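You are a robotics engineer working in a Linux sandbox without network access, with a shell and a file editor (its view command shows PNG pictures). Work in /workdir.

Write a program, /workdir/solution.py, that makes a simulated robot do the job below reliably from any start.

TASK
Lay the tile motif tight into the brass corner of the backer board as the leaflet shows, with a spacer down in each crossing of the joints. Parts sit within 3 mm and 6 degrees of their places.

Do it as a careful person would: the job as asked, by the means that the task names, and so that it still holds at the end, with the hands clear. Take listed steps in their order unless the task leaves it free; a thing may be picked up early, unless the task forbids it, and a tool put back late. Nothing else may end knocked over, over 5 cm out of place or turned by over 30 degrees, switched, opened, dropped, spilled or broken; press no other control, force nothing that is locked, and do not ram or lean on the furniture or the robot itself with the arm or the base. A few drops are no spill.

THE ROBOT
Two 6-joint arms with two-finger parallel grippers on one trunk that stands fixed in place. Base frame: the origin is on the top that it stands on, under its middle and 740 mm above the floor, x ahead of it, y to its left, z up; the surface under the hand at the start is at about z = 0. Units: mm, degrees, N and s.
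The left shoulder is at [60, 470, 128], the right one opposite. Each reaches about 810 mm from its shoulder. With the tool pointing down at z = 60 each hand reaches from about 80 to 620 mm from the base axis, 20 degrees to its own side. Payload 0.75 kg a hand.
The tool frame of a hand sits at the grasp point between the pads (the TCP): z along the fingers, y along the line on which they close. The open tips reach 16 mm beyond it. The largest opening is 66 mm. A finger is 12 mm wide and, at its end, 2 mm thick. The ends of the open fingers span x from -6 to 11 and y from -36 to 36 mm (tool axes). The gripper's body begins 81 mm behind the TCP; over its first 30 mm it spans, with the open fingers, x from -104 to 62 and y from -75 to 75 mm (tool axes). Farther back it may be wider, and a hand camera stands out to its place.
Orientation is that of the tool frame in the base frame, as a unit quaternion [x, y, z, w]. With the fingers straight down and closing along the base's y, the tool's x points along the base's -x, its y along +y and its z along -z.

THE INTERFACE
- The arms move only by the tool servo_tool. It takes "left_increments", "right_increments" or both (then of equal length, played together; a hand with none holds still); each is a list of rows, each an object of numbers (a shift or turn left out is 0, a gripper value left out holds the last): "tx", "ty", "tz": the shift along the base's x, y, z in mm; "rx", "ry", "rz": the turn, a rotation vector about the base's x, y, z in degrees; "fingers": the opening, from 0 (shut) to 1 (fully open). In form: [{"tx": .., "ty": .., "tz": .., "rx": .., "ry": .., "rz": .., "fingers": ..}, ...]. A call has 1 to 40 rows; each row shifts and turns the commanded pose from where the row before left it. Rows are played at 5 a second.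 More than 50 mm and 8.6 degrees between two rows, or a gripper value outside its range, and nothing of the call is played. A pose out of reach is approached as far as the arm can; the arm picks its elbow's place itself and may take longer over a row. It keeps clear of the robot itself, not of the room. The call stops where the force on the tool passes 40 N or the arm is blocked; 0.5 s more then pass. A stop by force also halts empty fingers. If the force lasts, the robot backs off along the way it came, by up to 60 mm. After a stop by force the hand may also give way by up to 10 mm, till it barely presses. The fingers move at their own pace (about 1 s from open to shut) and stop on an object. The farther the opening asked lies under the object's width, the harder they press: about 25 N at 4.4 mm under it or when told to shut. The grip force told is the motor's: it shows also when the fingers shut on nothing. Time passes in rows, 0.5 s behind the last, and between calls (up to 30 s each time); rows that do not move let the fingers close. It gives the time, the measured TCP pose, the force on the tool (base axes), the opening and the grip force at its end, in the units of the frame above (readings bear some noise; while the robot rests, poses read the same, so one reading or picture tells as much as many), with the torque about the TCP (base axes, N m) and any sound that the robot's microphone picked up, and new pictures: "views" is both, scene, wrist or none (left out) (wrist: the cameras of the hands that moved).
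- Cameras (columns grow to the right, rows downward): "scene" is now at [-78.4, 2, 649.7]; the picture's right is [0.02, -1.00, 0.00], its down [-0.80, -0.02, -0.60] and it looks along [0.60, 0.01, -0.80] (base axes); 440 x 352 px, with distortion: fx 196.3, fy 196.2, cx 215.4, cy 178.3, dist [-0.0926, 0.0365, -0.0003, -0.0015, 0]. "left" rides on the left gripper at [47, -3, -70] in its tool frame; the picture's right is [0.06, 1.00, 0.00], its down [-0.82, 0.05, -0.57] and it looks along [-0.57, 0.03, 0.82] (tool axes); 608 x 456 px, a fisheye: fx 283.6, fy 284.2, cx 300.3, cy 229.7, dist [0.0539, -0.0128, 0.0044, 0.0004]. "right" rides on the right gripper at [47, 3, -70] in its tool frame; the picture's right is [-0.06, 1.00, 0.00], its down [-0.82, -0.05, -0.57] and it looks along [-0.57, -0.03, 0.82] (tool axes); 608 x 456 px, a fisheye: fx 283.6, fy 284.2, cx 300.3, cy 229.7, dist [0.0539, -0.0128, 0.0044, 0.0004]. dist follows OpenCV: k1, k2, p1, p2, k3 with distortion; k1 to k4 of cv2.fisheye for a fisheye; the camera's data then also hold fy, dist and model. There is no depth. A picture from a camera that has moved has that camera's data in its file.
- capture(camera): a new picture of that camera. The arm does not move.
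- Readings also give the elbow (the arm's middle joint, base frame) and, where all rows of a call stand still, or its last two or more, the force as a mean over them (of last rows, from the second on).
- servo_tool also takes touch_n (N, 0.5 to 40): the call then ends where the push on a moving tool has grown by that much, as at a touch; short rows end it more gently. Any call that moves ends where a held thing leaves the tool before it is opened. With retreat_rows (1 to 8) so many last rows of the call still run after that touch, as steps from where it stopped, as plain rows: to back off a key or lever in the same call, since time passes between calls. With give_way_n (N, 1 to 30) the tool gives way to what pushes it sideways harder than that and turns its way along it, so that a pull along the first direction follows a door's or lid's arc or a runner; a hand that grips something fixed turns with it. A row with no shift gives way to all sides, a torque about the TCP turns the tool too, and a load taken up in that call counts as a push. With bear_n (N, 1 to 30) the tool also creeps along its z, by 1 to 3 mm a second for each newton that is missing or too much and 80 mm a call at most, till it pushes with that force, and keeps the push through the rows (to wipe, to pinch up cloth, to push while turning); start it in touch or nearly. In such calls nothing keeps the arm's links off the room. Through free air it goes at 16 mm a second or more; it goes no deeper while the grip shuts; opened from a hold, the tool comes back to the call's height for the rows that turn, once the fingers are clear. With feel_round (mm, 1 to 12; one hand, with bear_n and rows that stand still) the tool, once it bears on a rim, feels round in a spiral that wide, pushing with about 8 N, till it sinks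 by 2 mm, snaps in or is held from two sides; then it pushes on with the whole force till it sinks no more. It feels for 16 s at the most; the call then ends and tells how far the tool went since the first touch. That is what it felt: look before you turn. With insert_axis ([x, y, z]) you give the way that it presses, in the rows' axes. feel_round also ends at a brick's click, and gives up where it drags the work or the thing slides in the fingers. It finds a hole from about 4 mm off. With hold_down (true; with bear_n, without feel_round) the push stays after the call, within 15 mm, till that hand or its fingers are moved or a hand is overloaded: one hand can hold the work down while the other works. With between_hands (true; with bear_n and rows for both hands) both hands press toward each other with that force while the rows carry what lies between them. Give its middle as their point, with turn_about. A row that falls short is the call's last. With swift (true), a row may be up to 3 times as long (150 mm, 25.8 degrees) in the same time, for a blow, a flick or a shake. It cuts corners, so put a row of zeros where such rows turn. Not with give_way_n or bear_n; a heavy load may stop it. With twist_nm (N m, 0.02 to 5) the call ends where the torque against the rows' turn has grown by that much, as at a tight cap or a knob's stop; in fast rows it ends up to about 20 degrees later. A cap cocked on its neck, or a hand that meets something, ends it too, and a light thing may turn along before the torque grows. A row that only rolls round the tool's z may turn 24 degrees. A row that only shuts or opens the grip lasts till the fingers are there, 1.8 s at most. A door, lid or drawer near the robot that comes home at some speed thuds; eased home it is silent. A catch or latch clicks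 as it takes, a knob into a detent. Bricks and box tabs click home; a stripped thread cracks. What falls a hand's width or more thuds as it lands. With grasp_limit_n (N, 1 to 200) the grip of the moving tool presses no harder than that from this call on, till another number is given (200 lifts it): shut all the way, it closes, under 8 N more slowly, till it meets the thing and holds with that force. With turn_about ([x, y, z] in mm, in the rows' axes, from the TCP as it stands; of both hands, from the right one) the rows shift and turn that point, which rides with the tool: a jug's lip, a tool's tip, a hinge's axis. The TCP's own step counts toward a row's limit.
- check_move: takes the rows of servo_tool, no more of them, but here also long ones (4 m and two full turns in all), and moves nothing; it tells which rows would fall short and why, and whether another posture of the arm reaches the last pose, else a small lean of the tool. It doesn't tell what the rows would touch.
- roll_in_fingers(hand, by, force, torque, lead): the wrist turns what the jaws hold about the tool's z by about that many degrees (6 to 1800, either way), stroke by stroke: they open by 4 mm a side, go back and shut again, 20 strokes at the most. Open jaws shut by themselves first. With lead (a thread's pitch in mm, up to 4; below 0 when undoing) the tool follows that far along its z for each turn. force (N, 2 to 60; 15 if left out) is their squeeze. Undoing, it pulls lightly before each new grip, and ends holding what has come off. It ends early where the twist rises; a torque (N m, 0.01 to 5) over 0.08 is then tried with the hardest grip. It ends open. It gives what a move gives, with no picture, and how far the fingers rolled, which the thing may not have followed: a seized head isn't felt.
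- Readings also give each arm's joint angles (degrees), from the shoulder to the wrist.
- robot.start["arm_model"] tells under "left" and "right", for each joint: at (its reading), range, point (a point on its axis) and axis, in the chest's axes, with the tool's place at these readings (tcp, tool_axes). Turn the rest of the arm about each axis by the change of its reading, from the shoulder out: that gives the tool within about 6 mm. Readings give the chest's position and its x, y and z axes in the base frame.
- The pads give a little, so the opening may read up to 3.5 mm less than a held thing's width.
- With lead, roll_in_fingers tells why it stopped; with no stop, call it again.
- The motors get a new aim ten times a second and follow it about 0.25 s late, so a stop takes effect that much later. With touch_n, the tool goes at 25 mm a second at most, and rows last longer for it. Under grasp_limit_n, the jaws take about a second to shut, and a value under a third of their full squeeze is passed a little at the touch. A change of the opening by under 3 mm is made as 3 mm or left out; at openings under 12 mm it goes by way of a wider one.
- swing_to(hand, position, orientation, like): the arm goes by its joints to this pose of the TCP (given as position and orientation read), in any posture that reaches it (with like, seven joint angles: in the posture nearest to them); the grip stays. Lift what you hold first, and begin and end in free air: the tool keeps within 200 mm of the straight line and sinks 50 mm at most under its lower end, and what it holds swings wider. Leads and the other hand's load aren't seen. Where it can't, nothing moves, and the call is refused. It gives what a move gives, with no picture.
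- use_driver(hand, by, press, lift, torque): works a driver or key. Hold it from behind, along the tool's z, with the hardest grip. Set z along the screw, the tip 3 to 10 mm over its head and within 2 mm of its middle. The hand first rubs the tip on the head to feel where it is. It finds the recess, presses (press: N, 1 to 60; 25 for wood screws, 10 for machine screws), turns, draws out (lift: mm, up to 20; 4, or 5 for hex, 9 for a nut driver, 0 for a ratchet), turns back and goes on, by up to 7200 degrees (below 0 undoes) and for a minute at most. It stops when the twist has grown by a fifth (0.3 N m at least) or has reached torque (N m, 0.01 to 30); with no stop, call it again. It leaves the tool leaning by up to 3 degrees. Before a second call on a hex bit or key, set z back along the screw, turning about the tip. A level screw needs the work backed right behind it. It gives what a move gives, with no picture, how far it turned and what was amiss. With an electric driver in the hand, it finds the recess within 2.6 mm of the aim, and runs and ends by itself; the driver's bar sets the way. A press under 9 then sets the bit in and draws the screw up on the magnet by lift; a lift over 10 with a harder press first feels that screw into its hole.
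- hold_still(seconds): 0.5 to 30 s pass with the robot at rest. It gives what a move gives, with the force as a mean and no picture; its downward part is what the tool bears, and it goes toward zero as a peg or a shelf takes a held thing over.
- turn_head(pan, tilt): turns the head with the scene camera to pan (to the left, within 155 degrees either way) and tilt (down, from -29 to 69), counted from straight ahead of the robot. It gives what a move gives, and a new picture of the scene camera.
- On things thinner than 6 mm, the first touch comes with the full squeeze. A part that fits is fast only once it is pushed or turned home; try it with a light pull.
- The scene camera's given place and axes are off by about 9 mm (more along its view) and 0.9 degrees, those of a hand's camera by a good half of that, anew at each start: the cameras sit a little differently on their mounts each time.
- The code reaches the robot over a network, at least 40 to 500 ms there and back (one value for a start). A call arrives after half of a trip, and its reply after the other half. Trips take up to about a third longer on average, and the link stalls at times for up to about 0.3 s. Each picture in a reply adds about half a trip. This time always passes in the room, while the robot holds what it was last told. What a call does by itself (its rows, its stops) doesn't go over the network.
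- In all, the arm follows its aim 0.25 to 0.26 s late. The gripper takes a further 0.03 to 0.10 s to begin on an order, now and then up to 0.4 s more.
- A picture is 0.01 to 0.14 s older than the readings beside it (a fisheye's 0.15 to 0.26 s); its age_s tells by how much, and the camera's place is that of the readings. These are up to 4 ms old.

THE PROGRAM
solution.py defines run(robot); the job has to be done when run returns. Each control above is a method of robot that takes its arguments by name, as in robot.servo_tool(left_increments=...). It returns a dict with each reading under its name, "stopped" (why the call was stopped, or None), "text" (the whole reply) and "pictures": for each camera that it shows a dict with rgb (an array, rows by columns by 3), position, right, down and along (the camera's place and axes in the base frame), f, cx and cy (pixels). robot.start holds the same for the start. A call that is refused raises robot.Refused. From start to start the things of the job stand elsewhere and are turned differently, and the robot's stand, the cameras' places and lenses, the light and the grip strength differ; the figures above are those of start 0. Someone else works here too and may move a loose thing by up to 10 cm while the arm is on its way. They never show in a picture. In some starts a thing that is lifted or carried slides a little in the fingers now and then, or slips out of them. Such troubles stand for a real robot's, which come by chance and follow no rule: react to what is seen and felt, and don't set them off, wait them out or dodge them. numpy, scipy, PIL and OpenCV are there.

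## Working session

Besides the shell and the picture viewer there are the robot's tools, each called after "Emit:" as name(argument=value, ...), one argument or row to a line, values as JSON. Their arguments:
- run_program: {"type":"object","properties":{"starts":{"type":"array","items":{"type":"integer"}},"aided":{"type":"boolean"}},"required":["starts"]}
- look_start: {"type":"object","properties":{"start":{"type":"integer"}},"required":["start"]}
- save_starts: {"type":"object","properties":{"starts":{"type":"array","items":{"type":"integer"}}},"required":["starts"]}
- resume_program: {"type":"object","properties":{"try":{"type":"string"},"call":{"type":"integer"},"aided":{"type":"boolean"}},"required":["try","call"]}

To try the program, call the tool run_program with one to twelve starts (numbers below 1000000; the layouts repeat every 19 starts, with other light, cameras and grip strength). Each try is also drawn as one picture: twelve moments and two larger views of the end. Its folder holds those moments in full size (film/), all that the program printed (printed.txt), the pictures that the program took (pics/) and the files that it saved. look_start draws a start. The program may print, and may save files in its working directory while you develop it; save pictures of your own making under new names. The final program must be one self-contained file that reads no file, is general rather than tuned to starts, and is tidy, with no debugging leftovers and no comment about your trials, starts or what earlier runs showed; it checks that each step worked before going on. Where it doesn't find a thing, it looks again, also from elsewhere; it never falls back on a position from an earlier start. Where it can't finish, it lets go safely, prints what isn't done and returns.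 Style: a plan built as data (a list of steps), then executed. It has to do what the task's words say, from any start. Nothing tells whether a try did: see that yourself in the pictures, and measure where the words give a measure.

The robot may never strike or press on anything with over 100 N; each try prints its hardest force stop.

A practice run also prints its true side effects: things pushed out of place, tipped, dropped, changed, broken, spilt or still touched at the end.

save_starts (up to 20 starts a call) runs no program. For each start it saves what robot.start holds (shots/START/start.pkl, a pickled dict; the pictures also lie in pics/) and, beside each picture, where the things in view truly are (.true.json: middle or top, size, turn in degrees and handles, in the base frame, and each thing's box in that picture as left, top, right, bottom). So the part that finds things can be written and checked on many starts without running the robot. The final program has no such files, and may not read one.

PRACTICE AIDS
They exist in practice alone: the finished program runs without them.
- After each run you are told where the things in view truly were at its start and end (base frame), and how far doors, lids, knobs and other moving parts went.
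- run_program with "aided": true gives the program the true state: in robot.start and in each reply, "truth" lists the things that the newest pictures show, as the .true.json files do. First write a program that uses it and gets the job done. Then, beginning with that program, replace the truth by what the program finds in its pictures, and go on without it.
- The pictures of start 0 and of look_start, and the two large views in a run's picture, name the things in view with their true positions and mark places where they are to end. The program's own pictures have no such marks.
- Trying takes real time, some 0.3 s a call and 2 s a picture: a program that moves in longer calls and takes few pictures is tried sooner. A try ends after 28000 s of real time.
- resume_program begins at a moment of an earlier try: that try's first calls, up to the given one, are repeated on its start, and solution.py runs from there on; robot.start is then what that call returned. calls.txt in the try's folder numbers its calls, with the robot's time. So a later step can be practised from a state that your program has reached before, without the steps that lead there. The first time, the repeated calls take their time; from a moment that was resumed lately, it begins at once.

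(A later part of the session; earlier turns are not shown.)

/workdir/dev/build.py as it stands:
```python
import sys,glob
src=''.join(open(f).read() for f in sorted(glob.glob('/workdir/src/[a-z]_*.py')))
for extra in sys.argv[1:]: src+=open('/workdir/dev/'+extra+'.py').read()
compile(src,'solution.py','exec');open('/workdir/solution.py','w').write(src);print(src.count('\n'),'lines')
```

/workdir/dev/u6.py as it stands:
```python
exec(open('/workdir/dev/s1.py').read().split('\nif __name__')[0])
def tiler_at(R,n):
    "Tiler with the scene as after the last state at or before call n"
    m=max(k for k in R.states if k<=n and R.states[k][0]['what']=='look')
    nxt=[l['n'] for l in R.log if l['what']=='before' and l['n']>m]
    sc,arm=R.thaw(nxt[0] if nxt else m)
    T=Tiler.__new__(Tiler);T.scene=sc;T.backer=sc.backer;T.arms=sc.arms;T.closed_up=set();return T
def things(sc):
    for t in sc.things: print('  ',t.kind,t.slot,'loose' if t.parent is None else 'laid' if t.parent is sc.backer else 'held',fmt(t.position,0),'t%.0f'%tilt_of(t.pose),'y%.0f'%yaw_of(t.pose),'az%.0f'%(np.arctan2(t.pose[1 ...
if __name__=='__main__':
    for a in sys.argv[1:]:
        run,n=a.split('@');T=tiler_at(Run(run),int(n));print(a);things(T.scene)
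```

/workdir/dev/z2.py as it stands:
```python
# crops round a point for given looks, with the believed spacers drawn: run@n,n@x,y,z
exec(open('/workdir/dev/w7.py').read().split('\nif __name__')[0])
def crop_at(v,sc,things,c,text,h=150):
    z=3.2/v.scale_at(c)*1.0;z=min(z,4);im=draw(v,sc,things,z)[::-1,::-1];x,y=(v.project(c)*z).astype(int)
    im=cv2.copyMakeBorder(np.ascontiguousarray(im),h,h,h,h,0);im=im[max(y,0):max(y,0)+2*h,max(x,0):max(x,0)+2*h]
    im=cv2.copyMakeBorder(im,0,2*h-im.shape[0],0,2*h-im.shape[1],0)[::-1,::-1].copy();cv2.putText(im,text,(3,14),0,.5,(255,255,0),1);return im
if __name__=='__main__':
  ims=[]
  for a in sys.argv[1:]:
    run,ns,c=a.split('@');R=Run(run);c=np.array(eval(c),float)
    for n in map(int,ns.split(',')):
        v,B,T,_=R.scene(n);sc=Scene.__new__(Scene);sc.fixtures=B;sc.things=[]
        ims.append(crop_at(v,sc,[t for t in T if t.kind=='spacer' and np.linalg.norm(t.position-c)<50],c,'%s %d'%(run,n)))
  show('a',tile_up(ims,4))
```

```bash
cd /workdir && sed -n 1,370p src/f_*.py
```

```text
# ---------------------------------------------------------------------------------- the work

# The motif row by row from the brass corner: each tile's kind, and how it may be turned.
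MOTIF = {(0, 0): ("corner", (0,)), (0, 1): ("teal", ANY_WAY), (0, 2): ("corner", (270,)),
         (1, 0): ("blue", ANY_WAY), (1, 1): ("yellow", ANY_WAY), (1, 2): ("blue", ANY_WAY),
         (2, 0): ("corner", (90,)), (2, 1): ("teal", ANY_WAY), (2, 2): ("corner", (180,))}
CROSSINGS = [(0, 0), (0, 1), (1, 0), (1, 1)]
# Down the rows and along them, in the backer's axes.
OUTWARD = np.array([[0.0, -1.0, 0.0], [1.0, 0.0, 0.0]])
# Tiles are laid with joints a little wide, to take the spacers, and are closed up afterwards.
FIRST_PLACE, LAYING_PITCH, NARROWEST_GAP = -53.3, 53.8, 1.2
# Grips on a tile, the plainest first: the cost that will do, how far off its middle, and the leans.
TILE_GRIPS = [(2, [0], (0, 12, -12, 24, -24)),
              (np.inf, (12, -12), (0, 12, -12, 24, -24, 34, -34)),
              (np.inf, (0, 12, -12), [*range(48, 139, 9), *range(-48, -139, -9)])]
# How the fingers come down round a tile, as what it costs, their opening and their depth.
TILE_HOLDS = [(0, Arm.FULL_OPENING, 7.3), (2, TILE + 6, 7.3), (4, TILE + 8, 4.8)]

# Where the hands look from, as x, y to the hand's own side, and the way that the camera faces.
LOOKOUTS = [(210, 290, 0), (330, 300, 0), (440, 300, 0)]
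MORE_LOOKOUTS = [(480, 400, 30), (330, 450, 60), (170, 380, 100), (200, 160, -110),
                 (420, 150, -40), (330, 300, -90), (380, 280, 150), (330, 60, -70)]


def held_at(point, rot):
    """The pose of a tool that is turned by rot and has its fingertips at a point."""
    return pose(point - rot @ TIP, rot)


def raised(frame, by):
    return shifted(frame, UP * by)


def fingertip(side, opening=Arm.FULL_OPENING):
    return TIP + (0, side * opening / 2, 0)


def tile_grip(turn, lean, depth, aside):
    """The tool's pose in the frame of a tile that it holds."""
    return held_at(rot_z(turn) @ (aside, 0, min(0.05 * abs(lean), 2.3) - depth), pointing_down(turn, lean))


def spacer_grip(height, turn, lean):
    """The tool's pose in the frame of a spacer that it holds at a height."""
    rot = pointing_down(turn, lean)
    return held_at(UP * height + 4 * rot[:, 2], rot)


def price(options):
    """What the cheapest of some (cost, ...) options costs."""
    return min((option[0] for option in options), default=np.inf)


def cheapest(options, what):
    """The rest of the (cost, ...) option that costs least."""
    if not np.isfinite(price(options)):
        raise Trouble(f"no hand can {what}")
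    return min(options, key=lambda option: option[0])[1:]


class Handler:
    """Moving about, looking, taking and putting down. What does not work out raises Trouble."""

    def __init__(self, robot):
        self.robot, self.scene = robot, Scene(robot)
        self.arms, self.backer = self.scene.arms, self.scene.backer

    def cost(self, arm, frame, points, *but, margin=1.0):
        """How awkward and how tight a pose is for a hand, and the way down to it."""
        strain = arm.strain(frame)
        if np.isfinite(strain):
            strain += arm.strain(raised(frame, 40))
        if not np.isfinite(strain):
            return np.inf
        body = self.scene.room(apply(frame, HAND_POINTS))
        if body < 8:
            return np.inf
        tips = self.scene.room(np.vstack([apply(raised(frame, z), points) for z in (0, 10)]), *but)
        if tips < margin:
            return np.inf
        return strain + max(1 - body / 30, 0) + 1.4 * max(1 - tips / 4, 0) ** 2

    def travel(self, arm, goal, opening=None):
        """Takes a hand to a pose, with the other one out of the way. Gives the view from there."""
        for other in self.arms:
            if other is not arm:
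                self.park(other)
        self.cruise(arm, goal, opening, look=True)
        return self.scene.look(arm)

    def cruise(self, arm, goal, opening=None, look=False):
        """Moves a hand to a pose, as low as clears everything on the way."""
        points = np.vstack([arm.points(), arm.points(opening), HAND_POINTS])
        for height in range(60, 260, 15):
            start, end = (raised(f, max(height - f[2, 3], 0)) for f in (arm.pose, goal))
            level = arm.path([start, end], 36)[len(arm.path([start], 36)) - 1:]
            if all(self.scene.room(apply(arm.model(q), points)) > 14 and arm.linkage.base_room(q) > -4 for q in level):
                break
        arm.move(start, end, goal, step=36, opening=opening, look=look)

    def park(self, arm):
        if not arm.parked:
            goal = pose((270, -440 * arm.linkage.sign, 200), pointing_down(0))
            if self.scene.clutter is None:
                arm.move(goal, step=36)
            else:
                self.cruise(arm, goal)
            arm.parked = True

    def clear_hands(self):
        for arm in self.arms:
            self.park(arm)

    def find_boards(self):
        if self.scene.clutter is None:
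            self.clear_hands()
            self.scene.find_boards(self.robot.capture(camera="scene")["pictures"]["scene"])

    def look_from(self, arm, x, y, facing):
        """Looks down from over a place, if the hand gets there. Gives the view."""
        frame = pose((x, y, 180), pointing_down(facing))
        if not np.isfinite(arm.strain(frame)):
            return None
        view = self.travel(arm, frame, Arm.FULL_OPENING)
        self.scene.update(view)
        return view

    def look_at_backer(self, arm=None):
        """Looks at the backer from as nearly above it as a hand gets. Gives the view."""
        arm = arm or min(self.arms, key=lambda a: 80 * a.parked + a.linkage.sign * self.backer.position[1])
        for aside in (30, 60, 90, 120, 160):
            view = self.look_from(arm, *self.backer.position[:2] - (20, aside * arm.linkage.sign), 0)
            if view:
                return view
        raise Trouble("the backer board is out of reach")

    def survey(self):
        """Looks over the backer and the parts with both hands, and further while any is missing."""
        for arm in self.arms[::-1]:
            side = -arm.linkage.sign
            self.look_at_backer(arm)
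            for x, y, facing in LOOKOUTS:
                self.look_from(arm, x, y * side, facing * side)
        for arm, (x, y, facing) in itertools.product(self.arms, MORE_LOOKOUTS):
            if self.scene.lacking():
                self.look_from(arm, x, -y * arm.linkage.sign, -facing * arm.linkage.sign)

    def find_again(self, view, thing):
        if not self.scene.locate(view, thing):
            self.scene.update(view)
            raise Trouble(f"a {thing.kind} part is not where it was")

    def study(self, thing):
        """Looks from close by, where nothing hides it, at a spacer's side or a tile's face."""
        options, rim = [], apply(thing.pose, thing.hull) + 2 * UP
        leans, slope = ((0, 15), 0) if thing.kind == "spacer" else ((0, 15, -20), 0.9)
        for arm, facing, lean, back in itertools.product(self.arms, range(0, 360, 30), leans, (50, 90)):
            rot = pointing_down(facing, lean)
            frame = held_at(thing.position - back * rot[:, 2], rot)
            eye = apply(frame, arm.camera[:3, 3])
            cost = self.cost(arm, frame, finger_points(Arm.FULL_OPENING), margin=10) + back / 40
            hidden = np.any([board.hides(eye, rim) for board in self.scene.boards], axis=0).mean()
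            cost += 2 * abs(unit(eye - thing.position) @ thing.pose[:3, 2] - slope)
            options.append((cost + hidden * (1 if slope else 10), arm, frame))
        if not np.isfinite(price(options)):
            self.scene.things.remove(thing)
        arm, frame = cheapest(options, f"look at a {thing.kind} part")
        self.find_again(self.travel(arm, frame, Arm.FULL_OPENING), thing)

    def at_hand(self, kind):
        """The loose things of a kind. One that has gone astray has to go first."""
        things = self.scene.loose(kind)
        if not things:
            self.scene.upset = True
            raise Trouble(f"no {kind} part is to be seen")
        return [thing for thing in things if self.scene.is_astray(thing)] or things

    def close_on(self, arm, thing, grip, width):
        """From just above a thing, takes it and lifts it."""
        frame, opening = thing.pose @ grip, arm.opening
        arm.nudge(frame)
        if not arm.settle(frame, 2.0, 1.4):
            raise Trouble(f"the fingers do not get down round a {thing.kind} part")
        arm.set_fingers(0)
        if not arm.grips(width):
            arm.set_fingers(opening)
            raise Trouble(f"the fingers missed a {thing.kind} part")
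        slide = (inv(arm.pose) @ thing.pose - inv(grip))[:3, 3] * (1, 0, 1)
        thing.parent, thing.local, thing.match = arm, shifted(inv(grip), slide), 0
        arm.held, arm.held_width = thing, width
        arm.move(raised(arm.pose, 30), step=8, look=True)
        self.check_hold(arm)
        self.scene.look(arm)

    @staticmethod
    def check_hold(arm):
        if not arm.grips(arm.held_width):
            raise Trouble(f"a {arm.held.kind} part has slipped out of the fingers")

    def carry(self, arm, place):
        """Takes the held thing to a little above a pose."""
        self.travel(arm, raised(place, 30) @ inv(arm.held.local))
        self.check_hold(arm)

    def bring(self, arm, place):
        """A short move of the held thing to a pose, and a look at where it has got."""
        frame = place @ inv(arm.held.local)
        if np.linalg.norm(step_between(arm.pose, frame)[3:]) > 20 or self.scene.room(apply(frame, HAND_POINTS)) < 2:
            raise Trouble(f"a {arm.held.kind} part has turned too far in the fingers")
        arm.nudge(frame, arm.held.local[:3, 3], look=True)
        self.check_hold(arm)
        self.scene.look(arm)

    def lower(self, arm, place, height, level, upright):
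        """Brings the held thing to a height over place(), within these tolerances."""
        for _ in range(10):
            self.bring(arm, raised(place(), height))
            miss = step_between(arm.held.pose, raised(place(), height))
            if (np.hypot(*miss[:2]) < level and abs(miss[2]) < upright
                    and np.abs(miss[3:]).max() < 3 and arm.held.match > 0.5):
                return
        raise Trouble(f"a {arm.held.kind} part does not get to its place")

    def let_go(self, arm, spare):
        """Opens the fingers by a little and lifts them clear. Gives the view from there."""
        arm.set_fingers(arm.held_width + spare)
        arm.held.ride_on(None)
        arm.held = None
        arm.nudge(raised(arm.pose, 22), step=4, look=True)
        return self.scene.look(arm)

    def free_places(self, arm):
        """Where a hand could put down what it holds, the best first: (tool's axes, spot)."""
        thing, places = arm.held, []
        spots = [apply(board.pose, (x, y, board.height)) for board in self.scene.boards[1:]
                 for x, y in grid((-78, -26, 26, 78), (-100, -50, 0, 50, 100))]
        if thing.kind != "spacer":
            spots += [apply(self.backer.pose, (x, -y, BACKER_TOP)) for x, y in grid(*[(0, 35, 70)] * 2)]
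        spots = [s for s in spots if all(t.distance(s) > 42 for t in self.scene.standing(*self.scene.boards))]
        for turn in range(0, 360, 30):
            def awkward(lean):
                tilt = tilt_of(pointing_down(turn, lean) @ thing.local[:3, :3])
                return max(tilt - 48 * (thing.kind == "spacer"), 0) / 4 + (lean / 40) ** 2

            for lean, spot in itertools.product(sorted(range(-42, 43, 3), key=awkward)[:9:4], spots):
                rot = pointing_down(turn, lean)
                cost = awkward(lean) + arm.strain(held_at(spot, rot))
                cost += min(arm.strain(held_at(spot, pointing_down(turn, -lean))), 1)
                places.append((cost + np.linalg.norm(spot - thing.position) / 300, rot, spot))
        return [place[1:] for place in sorted(places, key=lambda p: p[0]) if np.isfinite(place[0])]

    def set_down(self, arm, suits=lambda thing: True):
        """Puts what a hand holds on a free place, as upright as it can, and so that it suits."""
        thing, points = arm.held, finger_points(arm.held_width + 12)

        def place():
            return resting(thing.vertices, rot @ thing.local[:3, :3], *spot)

        for rot, spot in self.free_places(arm):
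            if np.isfinite(self.cost(arm, place() @ inv(thing.local), points)) and suits(thing.left_at(place())):
                break
        else:
            raise Trouble(f"there is no place to put a {thing.kind} part down")
        self.carry(arm, place())
        for height in (9, 0.5):
            self.bring(arm, raised(place(), height))
        self.find_again(self.let_go(arm, 12), thing)

    def free_hands(self):
        """Lifts the hands out of the work, and puts down what they still hold."""
        for arm in self.arms:
            if arm.held and not arm.grips(arm.held_width):
                self.scene.things.remove(arm.held)
                arm.held, self.scene.upset = None, True
            if arm.pose[2, 3] < 80:
                arm.move(raised(arm.pose, 25), step=8)
            if arm.held:
                self.set_down(arm)

    def note_setback(self):
        """Has the hands try other poses than those in which something has just gone wrong."""
        for arm in self.arms:
            if not arm.parked:
                arm.setbacks.append(arm.q)

    def give_up(self):
        """Leaves the work with the hands empty and clear of it."""
        with contextlib.suppress(Trouble):
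            self.free_hands()
        for arm in self.arms:
            with contextlib.suppress(Trouble):
                if arm.held:
                    arm.move(raised(arm.pose, 2 - self.scene.room(apply(arm.pose, arm.points()))), step=5)
                    self.let_go(arm, 12)
            with contextlib.suppress(Trouble):
                self.park(arm)


class Tiler(Handler):
    """The skills of the job. Each returns at once if its work is done, and checks its outcome."""

    def __init__(self, robot):
        super().__init__(robot)
        self.closed_up = set()

    # -- tiles

    def lies(self, slot):
        """How far from the backer's middle a laid tile lies, down the rows and along them."""
        return OUTWARD @ self.scene.tiles[slot].local[:3, 3]

    def skew(self, slot):
        return abs(wrap(yaw_of(self.scene.tiles[slot].local), 90))

    def wanted(self, slot):
        """Where a tile is to lie, so that its joints will take the spacers."""
        wanted = FIRST_PLACE + LAYING_PITCH * np.array(slot)
        for axis, before in enumerate([(slot[0] - 1, slot[1]), (slot[0], slot[1] - 1)]):
            if before in self.scene.tiles:
                behind = self.lies(before)[axis] + TILE / 2 * self.skew(before) * RAD
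                wanted[axis] = max(wanted[axis], behind + LAYING_PITCH - 0.5)
        return wanted

    def landing(self, slot, turn, grip):
        """Where a tile is set down: short of its place, with room for the finger on the inside."""
        closing = rot_z(turn) @ grip[:3, 1]
        finger_room = 3.5 + 0.07 * (180 - tilt_of(grip))
        gaps = np.where(np.equal(slot, 0), 5.2, 2.0) + finger_room * np.abs(OUTWARD @ closing)
        return self.backer.pose @ pose((self.wanted(slot) + gaps) @ OUTWARD + UP * RAIL_TOP, rot_z(turn))

    def tile_grips(self, tile):
        """The ways to take a tile, as (cost, arm, grip, opening): plain ones, if there are any."""
        grips = []
        for enough, asides, leans in TILE_GRIPS:
            for arm, way, lean, aside in itertools.product(self.arms, ANY_WAY, leans, asides):
                if (tile.pose[:3, :3] @ pointing_down(way, lean))[2, 2] > -0.5:
                    continue
                for extra, opening, depth in TILE_HOLDS:
                    grip = tile_grip(way, lean, depth, aside)
                    cost = self.cost(arm, tile.pose @ grip, finger_points(opening), tile, margin=0.5)
                    if np.isfinite(cost):
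                        extra += min((lean / 35) ** 2, abs(lean) / 25) + abs(aside) / 12
                        grips.append((cost + extra, arm, grip, opening))
                        break
            if price(grips) < (2 if tile.steep else enough):
                break
        return grips

    def tile_ways(self, grips, slot):
        """The ways on to a slot from these grips, as (cost, arm, grip, opening, turn)."""
        ways = []
        for (cost, arm, grip, opening), turn in itertools.product(grips, MOTIF[slot][1]):
            if tilt_of(grip) > 140:
                frame = self.landing(slot, turn, grip) @ grip
                ways.append((cost + self.cost(arm, frame, np.array([(0, 0, -60.0)])), arm, grip, opening, turn))
        return ways

    def choose_tile(self, slot):
        """Shares the loose tiles of a kind out among its open slots. Gives this slot's tile."""
        kind = MOTIF[slot][0]
        tiles = self.at_hand(kind)
        others = [s for s in MOTIF if MOTIF[s][0] == kind and s not in self.scene.tiles and s != slot]
        costs = [[min(price(self.tile_ways(grips, s)), 30 if grips or s != slot else 90)
                  for s in [slot, *others][:len(tiles)]] for grips in map(self.tile_grips, tiles)]
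        return tiles[linear_sum_assignment(np.transpose(costs))[1][0]]

    def take_tile(self, arm, tile, grip, opening):
        def over(height):
            frame = tile.pose @ grip
            return shifted(frame, height * (unit(UP - frame[2, 1] * frame[:3, 1]) if tile.steep else tile.pose[:3, 2]))
```

```bash
cd /workdir && sed -n 371,720p src/f_*.py; cat src/g_*.py
```

```text
        self.find_again(self.travel(arm, over(45), opening), tile)
        if not np.isfinite(self.cost(arm, over(0), finger_points(opening), tile, margin=-1)):
            raise Trouble(f"a {tile.kind} tile does not lie as it did")
        arm.move(over(14), look=True)
        self.find_again(self.scene.look(arm), tile)
        arm.settle(over(14), (opening - TILE) / 4, 4.0)
        self.close_on(arm, tile, grip, TILE)

    def move_tile(self, tile, suits):
        """Takes a tile in the easiest way, and puts it down so that it suits."""
        arm, grip, opening = cheapest(self.tile_grips(tile), f"take a {tile.kind} tile")
        self.take_tile(arm, tile, grip, opening)
        self.set_down(arm, suits)

    def clear_slot(self, slot):
        """Takes away the tiles of other kinds that lie about a slot, and looks at what was under them."""
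        middle = apply(self.backer.pose, self.wanted(slot) @ OUTWARD + UP * RAIL_TOP)
        for tile in self.scene.loose():
            if (tile.kind not in ("spacer", MOTIF[slot][0]) and tile.distance(middle) < 42
                    and self.scene.is_astray(tile) and tile in self.scene.things):
                self.move_tile(tile, lambda there: not self.scene.is_astray(there))
                self.look_at_backer()

    def place_tile(self, slot):
        """Sets a tile down near its slot, by way of a free place if no hand can do it at once."""
        def ways(thing):
            return self.tile_ways(self.tile_grips(thing), slot)

        def place():
            return self.landing(slot, turn, grip)

        tile = self.choose_tile(slot)
        if tile.steep or not np.isfinite(price(ways(tile))):
            self.study(tile)
        for _ in range(3):
            if np.isfinite(price(ways(tile))):
                break
            self.move_tile(tile, lambda there: tilt_of(there.pose) < 100 if there.steep else price(ways(there)) < 8)
        arm, grip, opening, turn = cheapest(ways(tile), "take a tile to its place")
        self.take_tile(arm, tile, grip, opening)
        self.carry(arm, place())
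        self.lower(arm, place, 14, 1.8, 3.0)
        self.lower(arm, place, -0.2, 2.6, 1.6)
        self.find_again(self.let_go(arm, 3.5), tile)

    def claim_tile(self, slot):
        """Counts a loose tile as laid if pushes will get it into a slot. Tells whether one is."""
        kind, turns = MOTIF[slot]
        for tile in self.scene.loose(kind):
            local = inv(self.backer.pose) @ tile.pose
            left = OUTWARD @ local[:3, 3] - self.wanted(slot)
            if (slot not in self.scene.tiles and left.min() > -3 and left.max() < 22 and tilt_of(local) < 5
                    and abs(local[2, 3] - RAIL_TOP) < 3.5
                    and any(abs(wrap(yaw_of(local) - turn)) < 12 for turn in turns)):
                tile.parent, tile.slot = self.backer, slot
                tile.local = flat(*local[:2, 3], RAIL_TOP, yaw_of(local))
                tile.doubt = variance(1, 1, 0, 0, 0, 1)
                self.closed_up.discard(slot)
        return slot in self.scene.tiles

    def poise_finger(self, tile, out, offset):
        """Brings one fingertip of open jaws over a spot near a tile, with the other one raised.

        Shutting moves it against out. Gives the hand, the finger's side and the pose at the spot.
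        """
        def stance(side, lean):
            rot = pointing_down(np.arctan2(out[1], out[0]) / RAD - 90 * side, lean) @ rot_x(15 * side)
            spot = tile.local[:3, 3] + offset + UP * 0.06 * abs(lean)
            return self.backer.pose @ pose(spot - rot @ fingertip(side), rot)

        def effort(arm, side, lean):
            frame, points = stance(side, lean), finger_points(Arm.FULL_OPENING)
            turning = abs(arm.joints_for(frame)[5] - arm.q[5]) / 400
            return (self.cost(arm, frame, points, tile, self.backer, margin=0.5)
                    + (lean / 25) ** 2 + turning + arm.parked)

        choices = itertools.product(self.arms, (-1, 1), (0, 10, -10, 20, -20, 30, -30))
        arm, side, lean = cheapest([(effort(*choice), *choice) for choice in choices], "push a tile")
        self.travel(arm, raised(stance(side, lean), 17), Arm.FULL_OPENING)
        arm.settle(raised(stance(side, lean), 15), 2.0, 4.0, fingertip(side))
        arm.nudge(stance(side, lean), fingertip(side), look=True)
        self.scene.look(arm)
        return arm, side, stance(side, lean)

    def stroke(self, arm, tile, opening, shift):
        """Shuts the jaws to an opening, which should shift a tile so, and sees what it has done."""
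        arm.set_fingers(max(opening, 14), look=True)
        tile.local, tile.doubt = shifted(tile.local, shift), variance(2, 2, 0, 0, 0, 2.5)
        self.scene.look(arm)
        if tile.share < 0.4:
            raise Trouble("a pushed tile is not where it should be")

    def push_tile(self, slot, axis, to):
        """Sets one fingertip down behind a tile and closes the jaws till the tile lies at to."""
        def finger_beyond(opening):
            """How far the fingertip is from the backer's middle, less half a tile."""
            return out @ apply(inv(self.backer.pose) @ arm.pose, fingertip(side, opening)) - TILE / 2

        tile, out = self.scene.tiles[slot], OUTWARD[axis]
        arm, side, stance = self.poise_finger(tile, out, out * (TILE / 2 + 4.5) - UP * 7.4)
        if not arm.settle(stance, 3.2, 2.2, fingertip(side)):
            raise Trouble("a finger does not get down behind a tile")
        at_rail = slot[axis] == 0
        for _ in range(3):
            left = self.lies(slot)[axis] - to
            if left < (0.7 if at_rail else 0.3):
                break
            goal = to + (-0.5 if at_rail else 0.5 if left > 1.2 else 0)
            opening = (goal + arm.push_error - finger_beyond(0)) / (finger_beyond(1) - finger_beyond(0))
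            if arm.opening - opening < 3.5:
                arm.set_fingers(arm.opening + 4)
            self.stroke(arm, tile, opening, out * (max(goal, to) - self.lies(slot)[axis]))
            error = np.clip(finger_beyond(arm.opening) - self.lies(slot)[axis], -2, 2)
            arm.push_error += 0.6 * (error - arm.push_error)
        arm.set_fingers(Arm.FULL_OPENING)
        arm.nudge(raised(arm.pose, 20), step=7)

    def drag_tile(self, slot, axis, to):
        """Presses one fingertip on a tile's face and closes the jaws till the tile lies at to."""
        tile, sign = self.scene.tiles[slot], np.sign(self.lies(slot)[axis] - to)
        out = sign * OUTWARD[axis]
        arm, side, _ = self.poise_finger(tile, out, out * 6 - UP * 3.5)
        for _ in range(4):
            before = sign * (self.lies(slot)[axis] - to)
            if before < 0.7:
                break
            self.stroke(arm, tile, arm.opening - 2 * before - 2, -out * before / 2)
            if sign * (self.lies(slot)[axis] - to) > before - 0.5 and arm.lift_force < 15:
                arm.nudge(raised(arm.pose, -3), fingertip(side, arm.opening))
        arm.nudge(raised(arm.pose, 20), step=7, look=True)
        tile.doubt = variance(1, 1, 0, 0, 0, 1)
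        self.scene.look(arm)

    def lay_tile(self, slot):
        if not self.claim_tile(slot):
            self.clear_slot(slot)
        if not self.claim_tile(slot):
            self.place_tile(slot)
            if not self.claim_tile(slot):
                raise Trouble("a tile has not come down where it should")
        for _ in range(6):
            left = self.lies(slot) - self.wanted(slot) - np.where(np.equal(slot, 0), 1.0, 0.5)
            left[[(slot[0] + 1, slot[1]) in self.scene.tiles, (slot[0], slot[1] + 1) in self.scene.tiles]] = -1
            if slot in self.closed_up or left.max() < 0:
                self.closed_up.add(slot)
                return
            self.push_tile(slot, left.argmax(), self.wanted(slot)[left.argmax()])
        raise Trouble("a tile does not close up to its place")

    def close_up(self):
        """Pushes the outer tiles in, where the joints are still wide."""
        for axis, line in itertools.product((0, 1), (1, 0, 2)):
            slot = (line, 2) if axis else (2, line)
            if self.lies(slot)[axis] > PITCH + 0.7:
                self.push_tile(slot, axis, PITCH)

    # -- spacers

    def corners(self, crossing):
        """Where the corners of the four tiles round a crossing lie, by their slots."""
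        slots = [(crossing[0] + i, crossing[1] + j) for i in (0, 1) for j in (0, 1)]
        middle = np.mean([self.lies(slot) for slot in slots], axis=0)
        return {slot: min(apply(self.scene.tiles[slot].local, Tile.vertices) @ OUTWARD.T,
                          key=lambda corner: np.linalg.norm(corner - middle)) for slot in slots}

    def seat(self, crossing, turn=0):
        """A spacer's pose in the middle of the opening between four tiles."""
        corners = self.corners(crossing)
        before, places = np.equal(list(corners), crossing), list(corners.values())
        low, high = np.where(before, places, -99).max(0), np.where(before, 99, places).min(0)
        return self.backer.pose @ pose((low + high) / 2 @ OUTWARD + UP * RAIL_TOP, rot_z(turn))

    def open_crossing(self, crossing):
        """Drags back the tiles that have strayed into the way of a spacer's cross."""
        def stray(slot, axis):
            """How far a tile lies from its place towards the crossing."""
            off = self.lies(slot)[axis] - FIRST_PLACE - LAYING_PITCH * slot[axis]
            return off if slot[axis] == crossing[axis] else -off

        for _ in range(4):
            corners = self.corners(crossing)
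            gap, axis, *pair = min((corners[b][axis] - corners[a][axis], axis, a, b) for axis in (0, 1)
                                   for a, b in itertools.permutations(corners, 2) if a[axis] < b[axis])
            if gap > NARROWEST_GAP:
                return
            slot = max(pair, key=lambda each: stray(each, axis))
            by = max(stray(slot, axis), 3.0 - gap) * (-1 if slot[axis] == crossing[axis] else 1)
            self.drag_tile(slot, axis, self.lies(slot)[axis] + by)
        raise Trouble("a joint is too narrow for its spacer")

    def seatings(self, arm, crossing, grip):
        """The four ways to turn a spacer in a crossing, as (cost, turn)."""
        seat, points = self.seat(crossing), finger_points(2 * KNOB + 10)
        return [(self.cost(arm, seat @ flat(0, 0, 0, turn) @ grip, points, margin=0), turn)
                for turn in ANY_WAY]

    def spacer_ways(self, spacer, crossing):
        """The ways to take a spacer by its knob straight to a crossing, as (cost, arm, grip).

        The fingers lean against its axis, so that the hand's camera sees the cross under the disc.
        """
        ways = []
        for arm, lean, turn in itertools.product(self.arms, (40, 46, 34, 28), range(0, 90, 15)):
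            own = []
            for grip in (spacer_grip(10, turn + quarter, lean) for quarter in ANY_WAY):
                frame = spacer.pose @ grip
                if frame[2, 2] < -0.68:
                    cost = self.cost(arm, frame, finger_points(2 * KNOB + 10), spacer)
                    own.append((cost + 3 * (1 + frame[2, 2]) + 2 * abs(frame[2, 1]), grip))
            if np.isfinite(price(own)):
                cost = price(own) + price(self.seatings(arm, crossing, own[0][1])) + abs(lean - 40) / 6
                ways.append((cost + arm.parked, arm, *cheapest(own, "take a spacer")))
        return ways

    def righting_ways(self, spacer):
        """The ways to take a spacer so as to put it down better, as (cost, arm, grip, width)."""
        ways, about_face = [], pose(2 * TIP * (1, 0, 0), rot_z(180))
        for height, width, most in ((1, 2 * DISC, 180), (11, 2 * KNOB, 76)):
            points = finger_points(width + 8)
            for turn, lean in itertools.product(range(0, 360, 10), range(4, most + 1, 8)):
                grip = spacer_grip(height, turn, lean)
                for arm, way in itertools.product(self.arms, (grip, grip @ about_face)):
                    frame = spacer.pose @ way
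                    if frame[2, 2] < -0.7 and abs(frame[2, 1]) < 0.6:
                        cost = self.cost(arm, frame, points, spacer, margin=-3.5)
                        cost += max(lean - 76, 0) / 8 + 3 * abs(frame[2, 1]) + 2 * (1 + frame[2, 2])
                        ways.append((cost + arm.parked, arm, way, width))
        return ways

    def take_spacer(self, arm, spacer, grip, width):
        """Takes a spacer, unless it turns out to lie otherwise. Tells whether it did."""
        for back in (34, 14):
            before, frame = spacer.pose, spacer.pose @ grip
            goal = shifted(frame, -back * frame[:3, 2])
            if back > 20:
                view = self.travel(arm, goal, width + 24)
            else:
                arm.move(goal, opening=width + 9, look=True)
                view = self.scene.look(arm)
            self.find_again(view, spacer)
            if before[:3, 2] @ spacer.pose[:3, 2] < np.cos(14 * RAD):
                return False
            tipping = rot_of(np.cross(before[:3, 2], spacer.pose[:3, 2]) / RAD)
            grip = inv(spacer.pose) @ pose(spacer.position, tipping @ before[:3, :3]) @ grip
        frame = spacer.pose @ grip
        arm.settle(shifted(frame, -14 * frame[:3, 2]), 2.5, 4.0)
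        self.close_on(arm, spacer, grip, width)
        return True

    def fetch_spacer(self, crossing):
        """Takes a spacer by its knob, after righting one if need be. Gives the hand and its seating."""
        def suits(spacer):
            return tilt_of(spacer.pose) > 90 or np.isfinite(price(self.spacer_ways(spacer, crossing)))

        studied = []
        for _ in range(12):
            spacers = self.at_hand("spacer")
            ways = [(*way, s) for s in spacers for way in self.spacer_ways(s, crossing)]
            if np.isfinite(price(ways)):
                arm, grip, spacer = cheapest(ways, "take a spacer")
                if self.take_spacer(arm, spacer, grip, 2 * KNOB):
                    cost, turn = min(self.seatings(arm, crossing, inv(spacer.local)))
                    if np.isfinite(cost):
                        return arm, turn
            elif unsure := [s for s in spacers if s not in studied]:
                studied.append(unsure[0])
                self.study(unsure[0])
                continue
            else:
                ways = [(*way, s) for s in spacers for way in self.righting_ways(s)]
                arm, grip, width, spacer = cheapest(ways, "right a spacer")
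                self.take_spacer(arm, spacer, grip, width)
            if arm.held:
                self.set_down(arm, suits)
        raise Trouble("no spacer gets into the fingers")

    def is_down(self, view, spacer, crossing):
        """Whether a spacer that is down in a crossing suits a view as well as any other."""
        self.scene.things.remove(spacer)
        sunk = Spacer(self.seat(crossing))
        self.scene.refit(view, sunk, (0.8, 0.8, 0.5, 2, 2, 0.1), 3)
        rival = self.scene.spacer_at(view, sunk.position) or sunk
        down = sunk.match > max(0.7, rival.match - 0.04) and sunk.position[2] < RAIL_TOP + 2.4
        spacer.pose = (sunk if down else rival).pose
        self.scene.things.append(spacer)
        return down

    def sink(self, arm, crossing, turn):
        """Lets the held spacer down into a crossing. Where it catches, it is lifted and turned a little."""
        def seat():
            return self.seat(crossing, turn + twist)

        spacer, hover = arm.held, BLADE_DEPTH + 2.5
        for twist in (0, 0, 0, 5, -5, 0):
            self.lower(arm, seat, hover, 1.3, 2.0)
            for _ in range(3):
                self.bring(arm, seat())
                x, y, height = spacer.position - seat()[:3, 3]
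                if np.hypot(x, y) > 3 or height > BLADE_DEPTH - 1.5:
                    break
                if height < 1.6:
                    return
            arm.nudge(raised(arm.pose, hover - height))
        raise Trouble("a spacer does not go into its crossing")

    def spacers_by(self, crossing):
        return [spacer for spacer in self.scene.loose("spacer")
                if np.linalg.norm(spacer.position - self.seat(crossing)[:3, 3]) < 12]

    def claim_spacer(self, view, crossing):
        """Counts a loose spacer as set if a view shows it down in a crossing. Tells whether one is."""
        for spacer in self.spacers_by(crossing)[:1]:
            if self.is_down(view, spacer, crossing):
                spacer.ride_on(self.backer)
                spacer.slot = crossing
        return crossing in self.scene.spacers

    def set_spacer(self, crossing):
        if crossing in self.scene.spacers or (
                self.spacers_by(crossing) and self.claim_spacer(self.look_at_backer(), crossing)):
            return
        if not self.spacers_by(crossing):
            self.open_crossing(crossing)
        arm, turn = self.fetch_spacer(crossing)
        self.carry(arm, self.seat(crossing, turn))
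        self.sink(arm, crossing, turn)
        if not self.claim_spacer(self.let_go(arm, 10), crossing):
            raise Trouble("a spacer is not down in its crossing")

    # -- the finished work

    def inspect(self):
        """Looks over the motif, and checks each part against its place."""
        view = self.look_at_backer()
        if len(self.scene.tiles) < len(MOTIF):
            raise Trouble("not all tiles are to be seen in their places")
        for crossing, spacer in self.scene.spacers.items():
            if not self.is_down(view, spacer, crossing):
                spacer.ride_on(None)
                raise Trouble("a spacer has come out of its crossing")
        for slot in MOTIF:
            if np.linalg.norm(self.lies(slot) - PITCH * (np.array(slot) - 1)) > 2.7 or self.skew(slot) > 5:
                raise Trouble("a tile is off its place")


# ---------------------------------------------------------------------------------- the plan

TRIES = 7
PLAN = [
    ("free the hands", Tiler.free_hands, ()),
    ("find the boards", Tiler.find_boards, ()),
    ("find the parts", Tiler.survey, ()),
    *[(f"lay the {kind} tile in row {row + 1}, column {column + 1}", Tiler.lay_tile, ((row, column),))
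      for (row, column), (kind, _) in MOTIF.items()],
    *[(f"set spacer {i + 1}", Tiler.set_spacer, (crossing,)) for i, crossing in enumerate(CROSSINGS)],
    ("close up the joints", Tiler.close_up, ()),
    ("check the motif", Tiler.inspect, ()),
    ("clear the hands", Tiler.clear_hands, ()),
]


def carry_out(tiler):
    """Goes through the plan. Gives the number of the step that went wrong, if one did."""
    for number, (name, skill, arguments) in enumerate(PLAN):
        try:
            skill(tiler, *arguments)
        except Trouble as trouble:
            print(f"{name}: {trouble}")
            return number
    return None


def run(robot):
    tiler, setbacks = Tiler(robot), []
    while (failed := carry_out(tiler)) is not None:
        setbacks.append(failed)
        tiler.note_setback()
        if setbacks.count(failed) == TRIES:
            tiler.give_up()
            print("Not done:", "; ".join(name for name, _, _ in PLAN[max(setbacks):-1]))
            return
    print("The motif is laid and its spacers are set.")
```

```bash
cd /workdir && python3 dev/build.py && cat dev/w7.py && cat dev/lg.py && python3 dev/z2.py '017:87@455,464,467,468@292,0,45' '017:89@330,331,332@366,22,45' '017:86@437@322,-18,45'
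```

```text
2358 lines
exec(open('/workdir/dev/u6.py').read().split('\nif __name__')[0])
def replay(R,n,kind):
    sc,arm=R.thaw(n);view=sc.look(arm);tip=apply(arm.pose,TIP);t=min(sc.loose(kind),key=lambda t:np.linalg.norm(t.position-tip+(0,0,30)))
    return sc,arm,view,t
def draw(view,sc,things,z=1):
    im=cv2.resize(np.clip(view.rgb,0,255).astype('uint8'),None,fx=z,fy=z)
    for b in things:
        P,uv,nr,c,nm=edge_samples(view,b,sc.standing());o,w=match_edges(view,uv,nr,c,2)
        for p,oo,ww in zip(uv,o,w): cv2.circle(im,tuple((((p+.5)*z-.5)*16).astype(int)),13,(0,255,0) if ww>.3 and abs(oo)<1.2 else (255,0,255),-1,cv2.LINE_AA,4)
    return im[::-1,::-1].copy()
if __name__=='__main__':
  ims=[]
  for a in sys.argv[1:]:
    run,n,kind=a.split('@');R=Run(run);sc,arm,view,t=replay(R,int(n),kind)
    print(a,'before',fmt(t.position),'t%.0f'%tilt_of(t.pose),[(b.seen,b.expected) for b in sc.fixtures]);ims.append(draw(view,sc,[t]+sc.fixtures))
    ok=sc.locate(view,t);print(ok,fmt(t.position),'t%.0f'%tilt_of(t.pose),t.seen,t.expected,t.sides,t.match);ims.append(draw(view,sc,[t]))
  show('a',tile_up(ims,2))
exec(open('/workdir/dev/dbg.py').read())
import os
Clutter.sides=(-420.,400.)
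class Run:
    def __init__(s,name):
        s.dir=glob.glob('/workdir/runs/'+name.replace(':','_start'))[0];D=pickle.load(open(s.dir+'/log.pkl','rb'));s.start=D['start'];s.log=D['log']
        s.calls={l['n']:l for l in s.log if l['what']=='call'};s.states={}
        for l in s.log:
            if 'state' in l: s.states.setdefault(l['n'],[]).append(l)
        s.files=dict(zip([n for n,l in s.calls.items() if l['r'].get('pictures')],sorted(f for f in glob.glob(s.dir+'/pics/*.png') if '/000_' not in f)))
    def picture(s,n,side):
        p=dict((s.calls[n]['r'] if n else s.start)['pictures'][side]);p['rgb']=cv2.imread(s.files[n] if n else f'{s.dir}/pics/000_{side}.png')[...,::-1];return p
    def scene(s,n,which=-1):
        st=s.states[n][which]['state'];side=[l['side'] for l in s.states[n] if l['side']][0];a=st['arms'][side]
        v=View(s.picture(n,side),a['gain']);v.pose=a['pose']@a['camera'];Fingers(a['pose'],a['opening']).mask(v)
        B=[Board(st['boards'][0],110,110,26,'grey'),Board(st['boards'][1],115,140,12,'wood'),Board(st['boards'][2],115,140,24,'wood')]
        B.append(Rails(B[0].pose,B[0]));T=[]
        for i,k,P,par,*_ in st['things']:
            t=Spacer(P) if k=='spacer' else Tile(P,k);t.where=par;T.append(t)
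        return v,B,T,a
    def image(s,n,z=1,crop=None,raw=False,which=-1):
        v,B,T,a=s.scene(n,which);im=cv2.resize(np.clip(v.rgb,0,255).astype('uint8'),None,fx=z,fy=z,interpolation=cv2.INTER_CUBIC)
        held=[t for t in T if t.where in('left','right')]
        for b in ([] if raw else held+B+[t for t in T if t not in held]):
            P,uv,nr,c,nm=edge_samples(v,b,[] if b in held else [x for x in B+T if x not in held])
            if b in held: b.mask(v,4) if 0 else None
            o,w=match_edges(v,uv,nr,c,2)
            for p,oo,ww in zip(uv,o,w): cv2.circle(im,tuple((((p+.5)*z-.5)*16).astype(int)),13,(0,255,0) if ww>.3 and abs(oo)<1.2 else (255,0,255),-1,cv2.LINE_AA,4)
            if b in held: b.mask(v,4)
        if crop:
            c=(v.project(apply(a['pose'],TIP))*z).astype(int);h=int(crop*z);im=cv2.copyMakeBorder(im,h,h,h,h,0)[c[1]+h//4:c[1]+2*h-h//4,c[0]:c[0]+2*h]
        im=im[::-1,::-1].copy();cv2.putText(im,'%s %d %s'%(s.dir.split('/')[-1],n,'>'.join(x.split()[0] for x in s.calls[n]['stack'][-3:])),(3,14),0,.45,(255,255,0),1);return im
    def thaw(s,n):
        "the scene as it was just before the look at call n: (scene, arm)"
        import io
        l=[l for l in s.log if l['what']=='before' and l['n']==n][0];run=s
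        class U(pickle.Unpickler):
            def persistent_load(u,x): return None if x in('robot','big3') else run.states[n][0]['state']['clutter'][0] if x=='big2' else globals()[x]
        sc=U(io.BytesIO(l['scene'])).load();arm=sc.arms[l['side']=='right'];arm.take(dict(s.calls[n]['r'],pictures={arm.side:s.picture(n,arm.side)}));return sc,arm
    def trace(s,a,b):
        for l in s.log:
            if not a<=l['n']<=b: continue
            if l['what']=='trouble': print('   !!',l['text'])
            if l['what']=='call' and l['name']=='servo_tool':
                d=[k for k in l['kw'] if 'incr' in k][0].split('_')[0];r=l['r'];x=''
                if l['n'] in s.states:
                    st=s.states[l['n']][-1]['state'];Bi=inv(st['boards'][0]);x='tip'+fmt(apply(Bi@st['arms'][d]['pose'],TIP))+' B%d/%d'%tuple(np.add(st['shares'][0],st['shares'][3]))
                    tip=apply(st['arms'][d]['pose'],TIP);T=sorted(st['things'],key=lambda t:(t[3]!=d,np.linalg.norm(t[2][:3,3]-tip)))[:1]
                    for i,k,P,par,se,ex,m in T:
                        Q=Bi@P;x+=' %s/%s%s y%.1f t%.1f %d/%d'%(k[:2],par[0],fmt(Q[:3,3]),wrap(yaw_of(Q),90),tilt_of(Q),se,ex)+(' m%.2f'%m if k=='spacer' else '')
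                print(l['n'],d[0],'>'.join(y.split()[0][:9] for y in l['stack'][-1:]),'r%d'%len(l['kw'][d+'_increments']),'o%.1f'%r[d+'_opening'],'g%.0f'%r[d+'_grip_force'],'F%s'%fmt(r[d+'_wrist_force'],0),x)
    def troubles(s):
        return [(l['n'],'>'.join(l['stack']),l['text']) for l in s.log if l['what']=='trouble']
def fmt(v,d=1): return '('+' '.join('%.*f'%(d,x) for x in v)+')'
if __name__=='__main__':
    cmd,*A=sys.argv[1:]
    if cmd=='tr': Run(A[0]).trace(int(A[1]),int(A[2]))
    if cmd=='tb':
        for d in sorted(glob.glob('/workdir/runs/%s_start*'%A[0])):
            for t in Run(d.split('/')[-1]).troubles(): print(d.split('start')[1],*t)
    if cmd in('im','crop','raw','rawcrop'):
        ims=[]
        for a in A:
            run,ns=a.split('@');R=Run(run)
            ims+=[R.image(int(n),*((2,100) if 'crop' in cmd else (1,None)),raw='raw' in cmd) for n in ns.split(',')]
        show('a',tile_up(ims,min(len(ims),3 if 'crop' in cmd else 2)))Traceback (most recent call last):
  File "/workdir/dev/z2.py", line 12, in <module>
    v,B,T,_=R.scene(n);sc=Scene.__new__(Scene);sc.fixtures=B;sc.things=[]
            ~~~~~~~^^^
  File "<string>", line 14, in scene
KeyError: 437
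```

```bash
cd /workdir && python3 dev/lg.py tr 017:86 425 470; python3 dev/z2.py '017:87@455,464,467,468@292,0,45' '017:89@330,331,332@366,22,45'
```

```text
425 r set_down r4 o24.5 g33 F(1 -0 5) tip(183.8 38.1 31.9) B52/54 sp/r(187.1 37.9 34.8) y-4.3 t50.0 105/111 m0.96
426 r let_go r2 o38.4 g0 F(0 -1 3) 
427 r let_go r8 o38.4 g0 F(1 0 -4) tip(184.1 37.1 53.3) B80/81 sp/l(191.3 30.3 33.0) y-23.6 t42.8 105/111 m0.96
428 r cruise r15 o35.4 g0 F(1 -1 1) tip(185.3 26.7 69.1) B47/83 sp/l(191.1 30.4 33.1) y-25.9 t43.1 105/111 m0.96
429 r take_spac r4 o20.4 g0 F(1 1 3) tip(185.0 26.6 50.2) B33/59 sp/l(191.2 30.3 33.0) y-20.7 t43.2 105/111 m0.96
430 r close_on r5 o20.4 g0 F(1 1 3) 
431 r close_on r2 o10.5 g33 F(-1 1 4) 
432 r close_on r6 o10.5 g33 F(1 0 -4) tip(186.3 29.0 66.6) B20/40 sp/r(191.6 31.4 63.8) y-20.3 t43.6 69/72 m0.96
433 r cruise r13 o10.5 g33 F(-2 -7 1) tip(-27.7 -23.9 72.4) B63/96 sp/r(-26.0 -25.6 66.3) y0.5 t0.3 66/68 m0.93
434 r lower r7 o10.5 g33 F(1 1 4) tip(-27.7 -26.2 51.5) B30/77 sp/r(-26.1 -27.9 45.4) y0.4 t0.1 66/73 m0.90
435 r sink r4 o10.5 g34 F(-2 -4 10) tip(-28.2 -24.9 47.2) B19/52 sp/r(-26.6 -26.7 41.1) y-0.2 t0.5 54/70 m0.88
436 r sink r4 o10.5 g33 F(-2 -9 3) tip(-28.4 -25.8 42.5) B11/46 sp/r(-26.9 -27.6 36.5) y-0.2 t0.3 43/48 m0.93
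437 r let_go r2 o22.4 g0 F(-3 -5 2) 
438 r let_go r8 o22.4 g0 F(1 -1 -5) tip(-28.8 -27.8 63.9) B45/115 sp/b(-26.8 -28.0 36.5) y0.0 t0.5 43/48 m0.93
439 r cruise r10 o66.0 g0 F(1 2 2) tip(2.9 24.7 57.5) B122/126 sp/b(28.1 26.8 36.4) y0.0 t0.7 51/63 m0.82
440 r poise_fin r3 o66.0 g0 F(3 4 2) 
441 r poise_fin r6 o66.0 g0 F(2 4 13) tip(1.0 23.7 45.9) B118/121 sp/b(-23.4 24.3 36.0) y0.0 t0.5 30/36 m0.87
442 r stroke r2 o58.5 g0 F(0 4 8) tip(0.4 21.8 44.8) B110/112 ye/b(0.6 0.2 36.0) y-2.6 t0.0 59/72
443 r drag_tile r5 o58.8 g0 F(-0 -1 -4) tip(0.6 21.7 65.4) B119/121 ye/b(0.7 -0.1 36.0) y-2.3 t0.0 52/62
   !! no spacer part is to be seen
444 r cruise r11 o65.6 g0 F(-1 -1 -4) tip(29.6 -23.9 163.3) B193/196 bl/b(55.1 0.1 36.0) y-0.3 t0.0 53/53
445 r cruise r12 o65.6 g0 F(4 6 3) tip(274.9 -118.3 162.7) B14/31 co/b(54.5 -54.2 36.0) y0.1 t0.0 31/39
446 r cruise r8 o65.6 g0 F(-5 -2 -2) tip(294.1 0.5 161.6) B37/38 bl/b(55.3 0.2 36.0) y-0.3 t0.0 22/25
447 r cruise r7 o65.6 g0 F(-7 -3 -3) tip(299.0 108.2 160.5) B35/35 co/b(55.1 53.5 36.0) y0.3 t0.0 5/5
448 r cruise r11 o65.6 g0 F(6 1 1) 
449 l cruise r16 o66.0 g0 F(-6 10 -4) tip(-32.4 -21.1 166.6) B216/218 sp/b(-26.8 -28.0 36.5) y0.0 t0.5 43/48 m0.93
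450 l cruise r12 o66.0 g0 F(3 -5 2) tip(-304.9 -78.2 164.2) B80/80 co/b(-52.9 -54.7 36.0) y-0.1 t0.0 40/44
451 l cruise r8 o66.0 g0 F(-4 3 -2) tip(-306.2 42.1 163.5) B133/133 co/b(-53.4 53.3 36.0) y0.4 t0.0 40/44
452 l cruise r8 o66.0 g0 F(-7 3 -3) tip(-299.5 151.1 164.8) B41/44 co/b(-53.3 53.2 36.0) y0.4 t0.0 6/6
453 l cruise r7 o66.0 g0 F(-3 1 -0) tip(-394.3 198.8 164.0) B0/0 co/b(-53.3 53.2 36.0) y0.4 t0.0 0/0
454 l cruise r9 o66.0 g0 F(5 -0 2) tip(-453.7 54.2 163.4) B0/0 co/b(-53.3 53.2 36.0) y0.4 t0.0 0/0
455 l cruise r10 o66.0 g0 F(4 -2 2) tip(-394.1 -108.7 164.5) B0/0 co/b(-52.9 -54.7 36.0) y-0.1 t0.0 0/0
456 l cruise r17 o66.0 g0 F(-2 5 -2) tip(-178.6 -95.1 165.0) B208/209 co/b(-52.9 -54.9 36.0) y-0.0 t0.0 31/32
457 l cruise r11 o66.0 g0 F(-8 7 -4) tip(-151.8 120.1 162.9) B119/123 co/b(-53.2 53.3 36.0) y0.2 t0.0 64/64
458 l cruise r9 o66.0 g0 F(6 -4 2) tip(-311.1 44.8 164.6) B191/208 co/b(-53.1 53.3 36.0) y0.2 t0.0 31/35
459 l cruise r11 o66.0 g0 F(-6 10 -4) tip(-70.0 26.6 163.7) B235/248 co/b(-53.2 53.3 36.0) y0.2 t0.0 66/70
460 l cruise r15 o66.0 g0 F(3 -1 3) 
461 r cruise r10 o65.6 g0 F(-8 -2 -2) tip(403.7 142.3 163.9) B0/0 co/b(55.1 53.3 36.0) y0.2 t0.0 0/0
462 r cruise r9 o65.6 g0 F(6 1 2) tip(437.0 -8.9 163.2) B0/0 bl/b(55.0 -0.2 36.0) y-0.1 t0.0 0/0
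463 r cruise r10 o65.6 g0 F(5 2 2) tip(360.4 -160.4 162.9) B0/0 co/b(54.5 -54.0 36.0) y0.0 t0.0 0/0
464 r cruise r17 o65.6 g0 F(-3 -5 -2) tip(147.7 -116.3 164.3) B162/166 co/b(54.5 -54.3 36.0) y-0.3 t0.0 34/36
465 r cruise r10 o65.6 g0 F(-8 -7 -4) tip(150.8 99.2 163.3) B85/85 co/b(54.8 53.2 36.0) y0.1 t0.0 54/55
466 r cruise r9 o65.6 g0 F(6 5 3) tip(295.2 3.8 165.0) B122/182 bl/b(55.5 -0.2 36.0) y-0.3 t0.0 20/27
467 r cruise r11 o65.6 g0 F(-6 -9 -4) tip(56.5 18.9 162.4) B211/211 bl/b(55.1 -0.1 36.0) y-0.3 t0.0 58/58
   !! no spacer part is to be seen
468 r cruise r10 o65.6 g0 F(6 10 3) tip(28.4 -24.5 163.9) B195/199 sp/l(6.1 15.5 48.5) y-31.8 t118.6 30/35 m0.64
469 r cruise r12 o65.6 g0 F(3 6 2) tip(272.9 -117.8 164.3) B13/33 co/b(54.4 -54.1 36.0) y-0.0 t0.0 30/41
470 r cruise r8 o65.6 g0 F(-6 -3 -2) tip(289.7 -1.1 161.4) B40/40 bl/b(55.2 -0.1 36.0) y-0.3 t0.0 23/27
```

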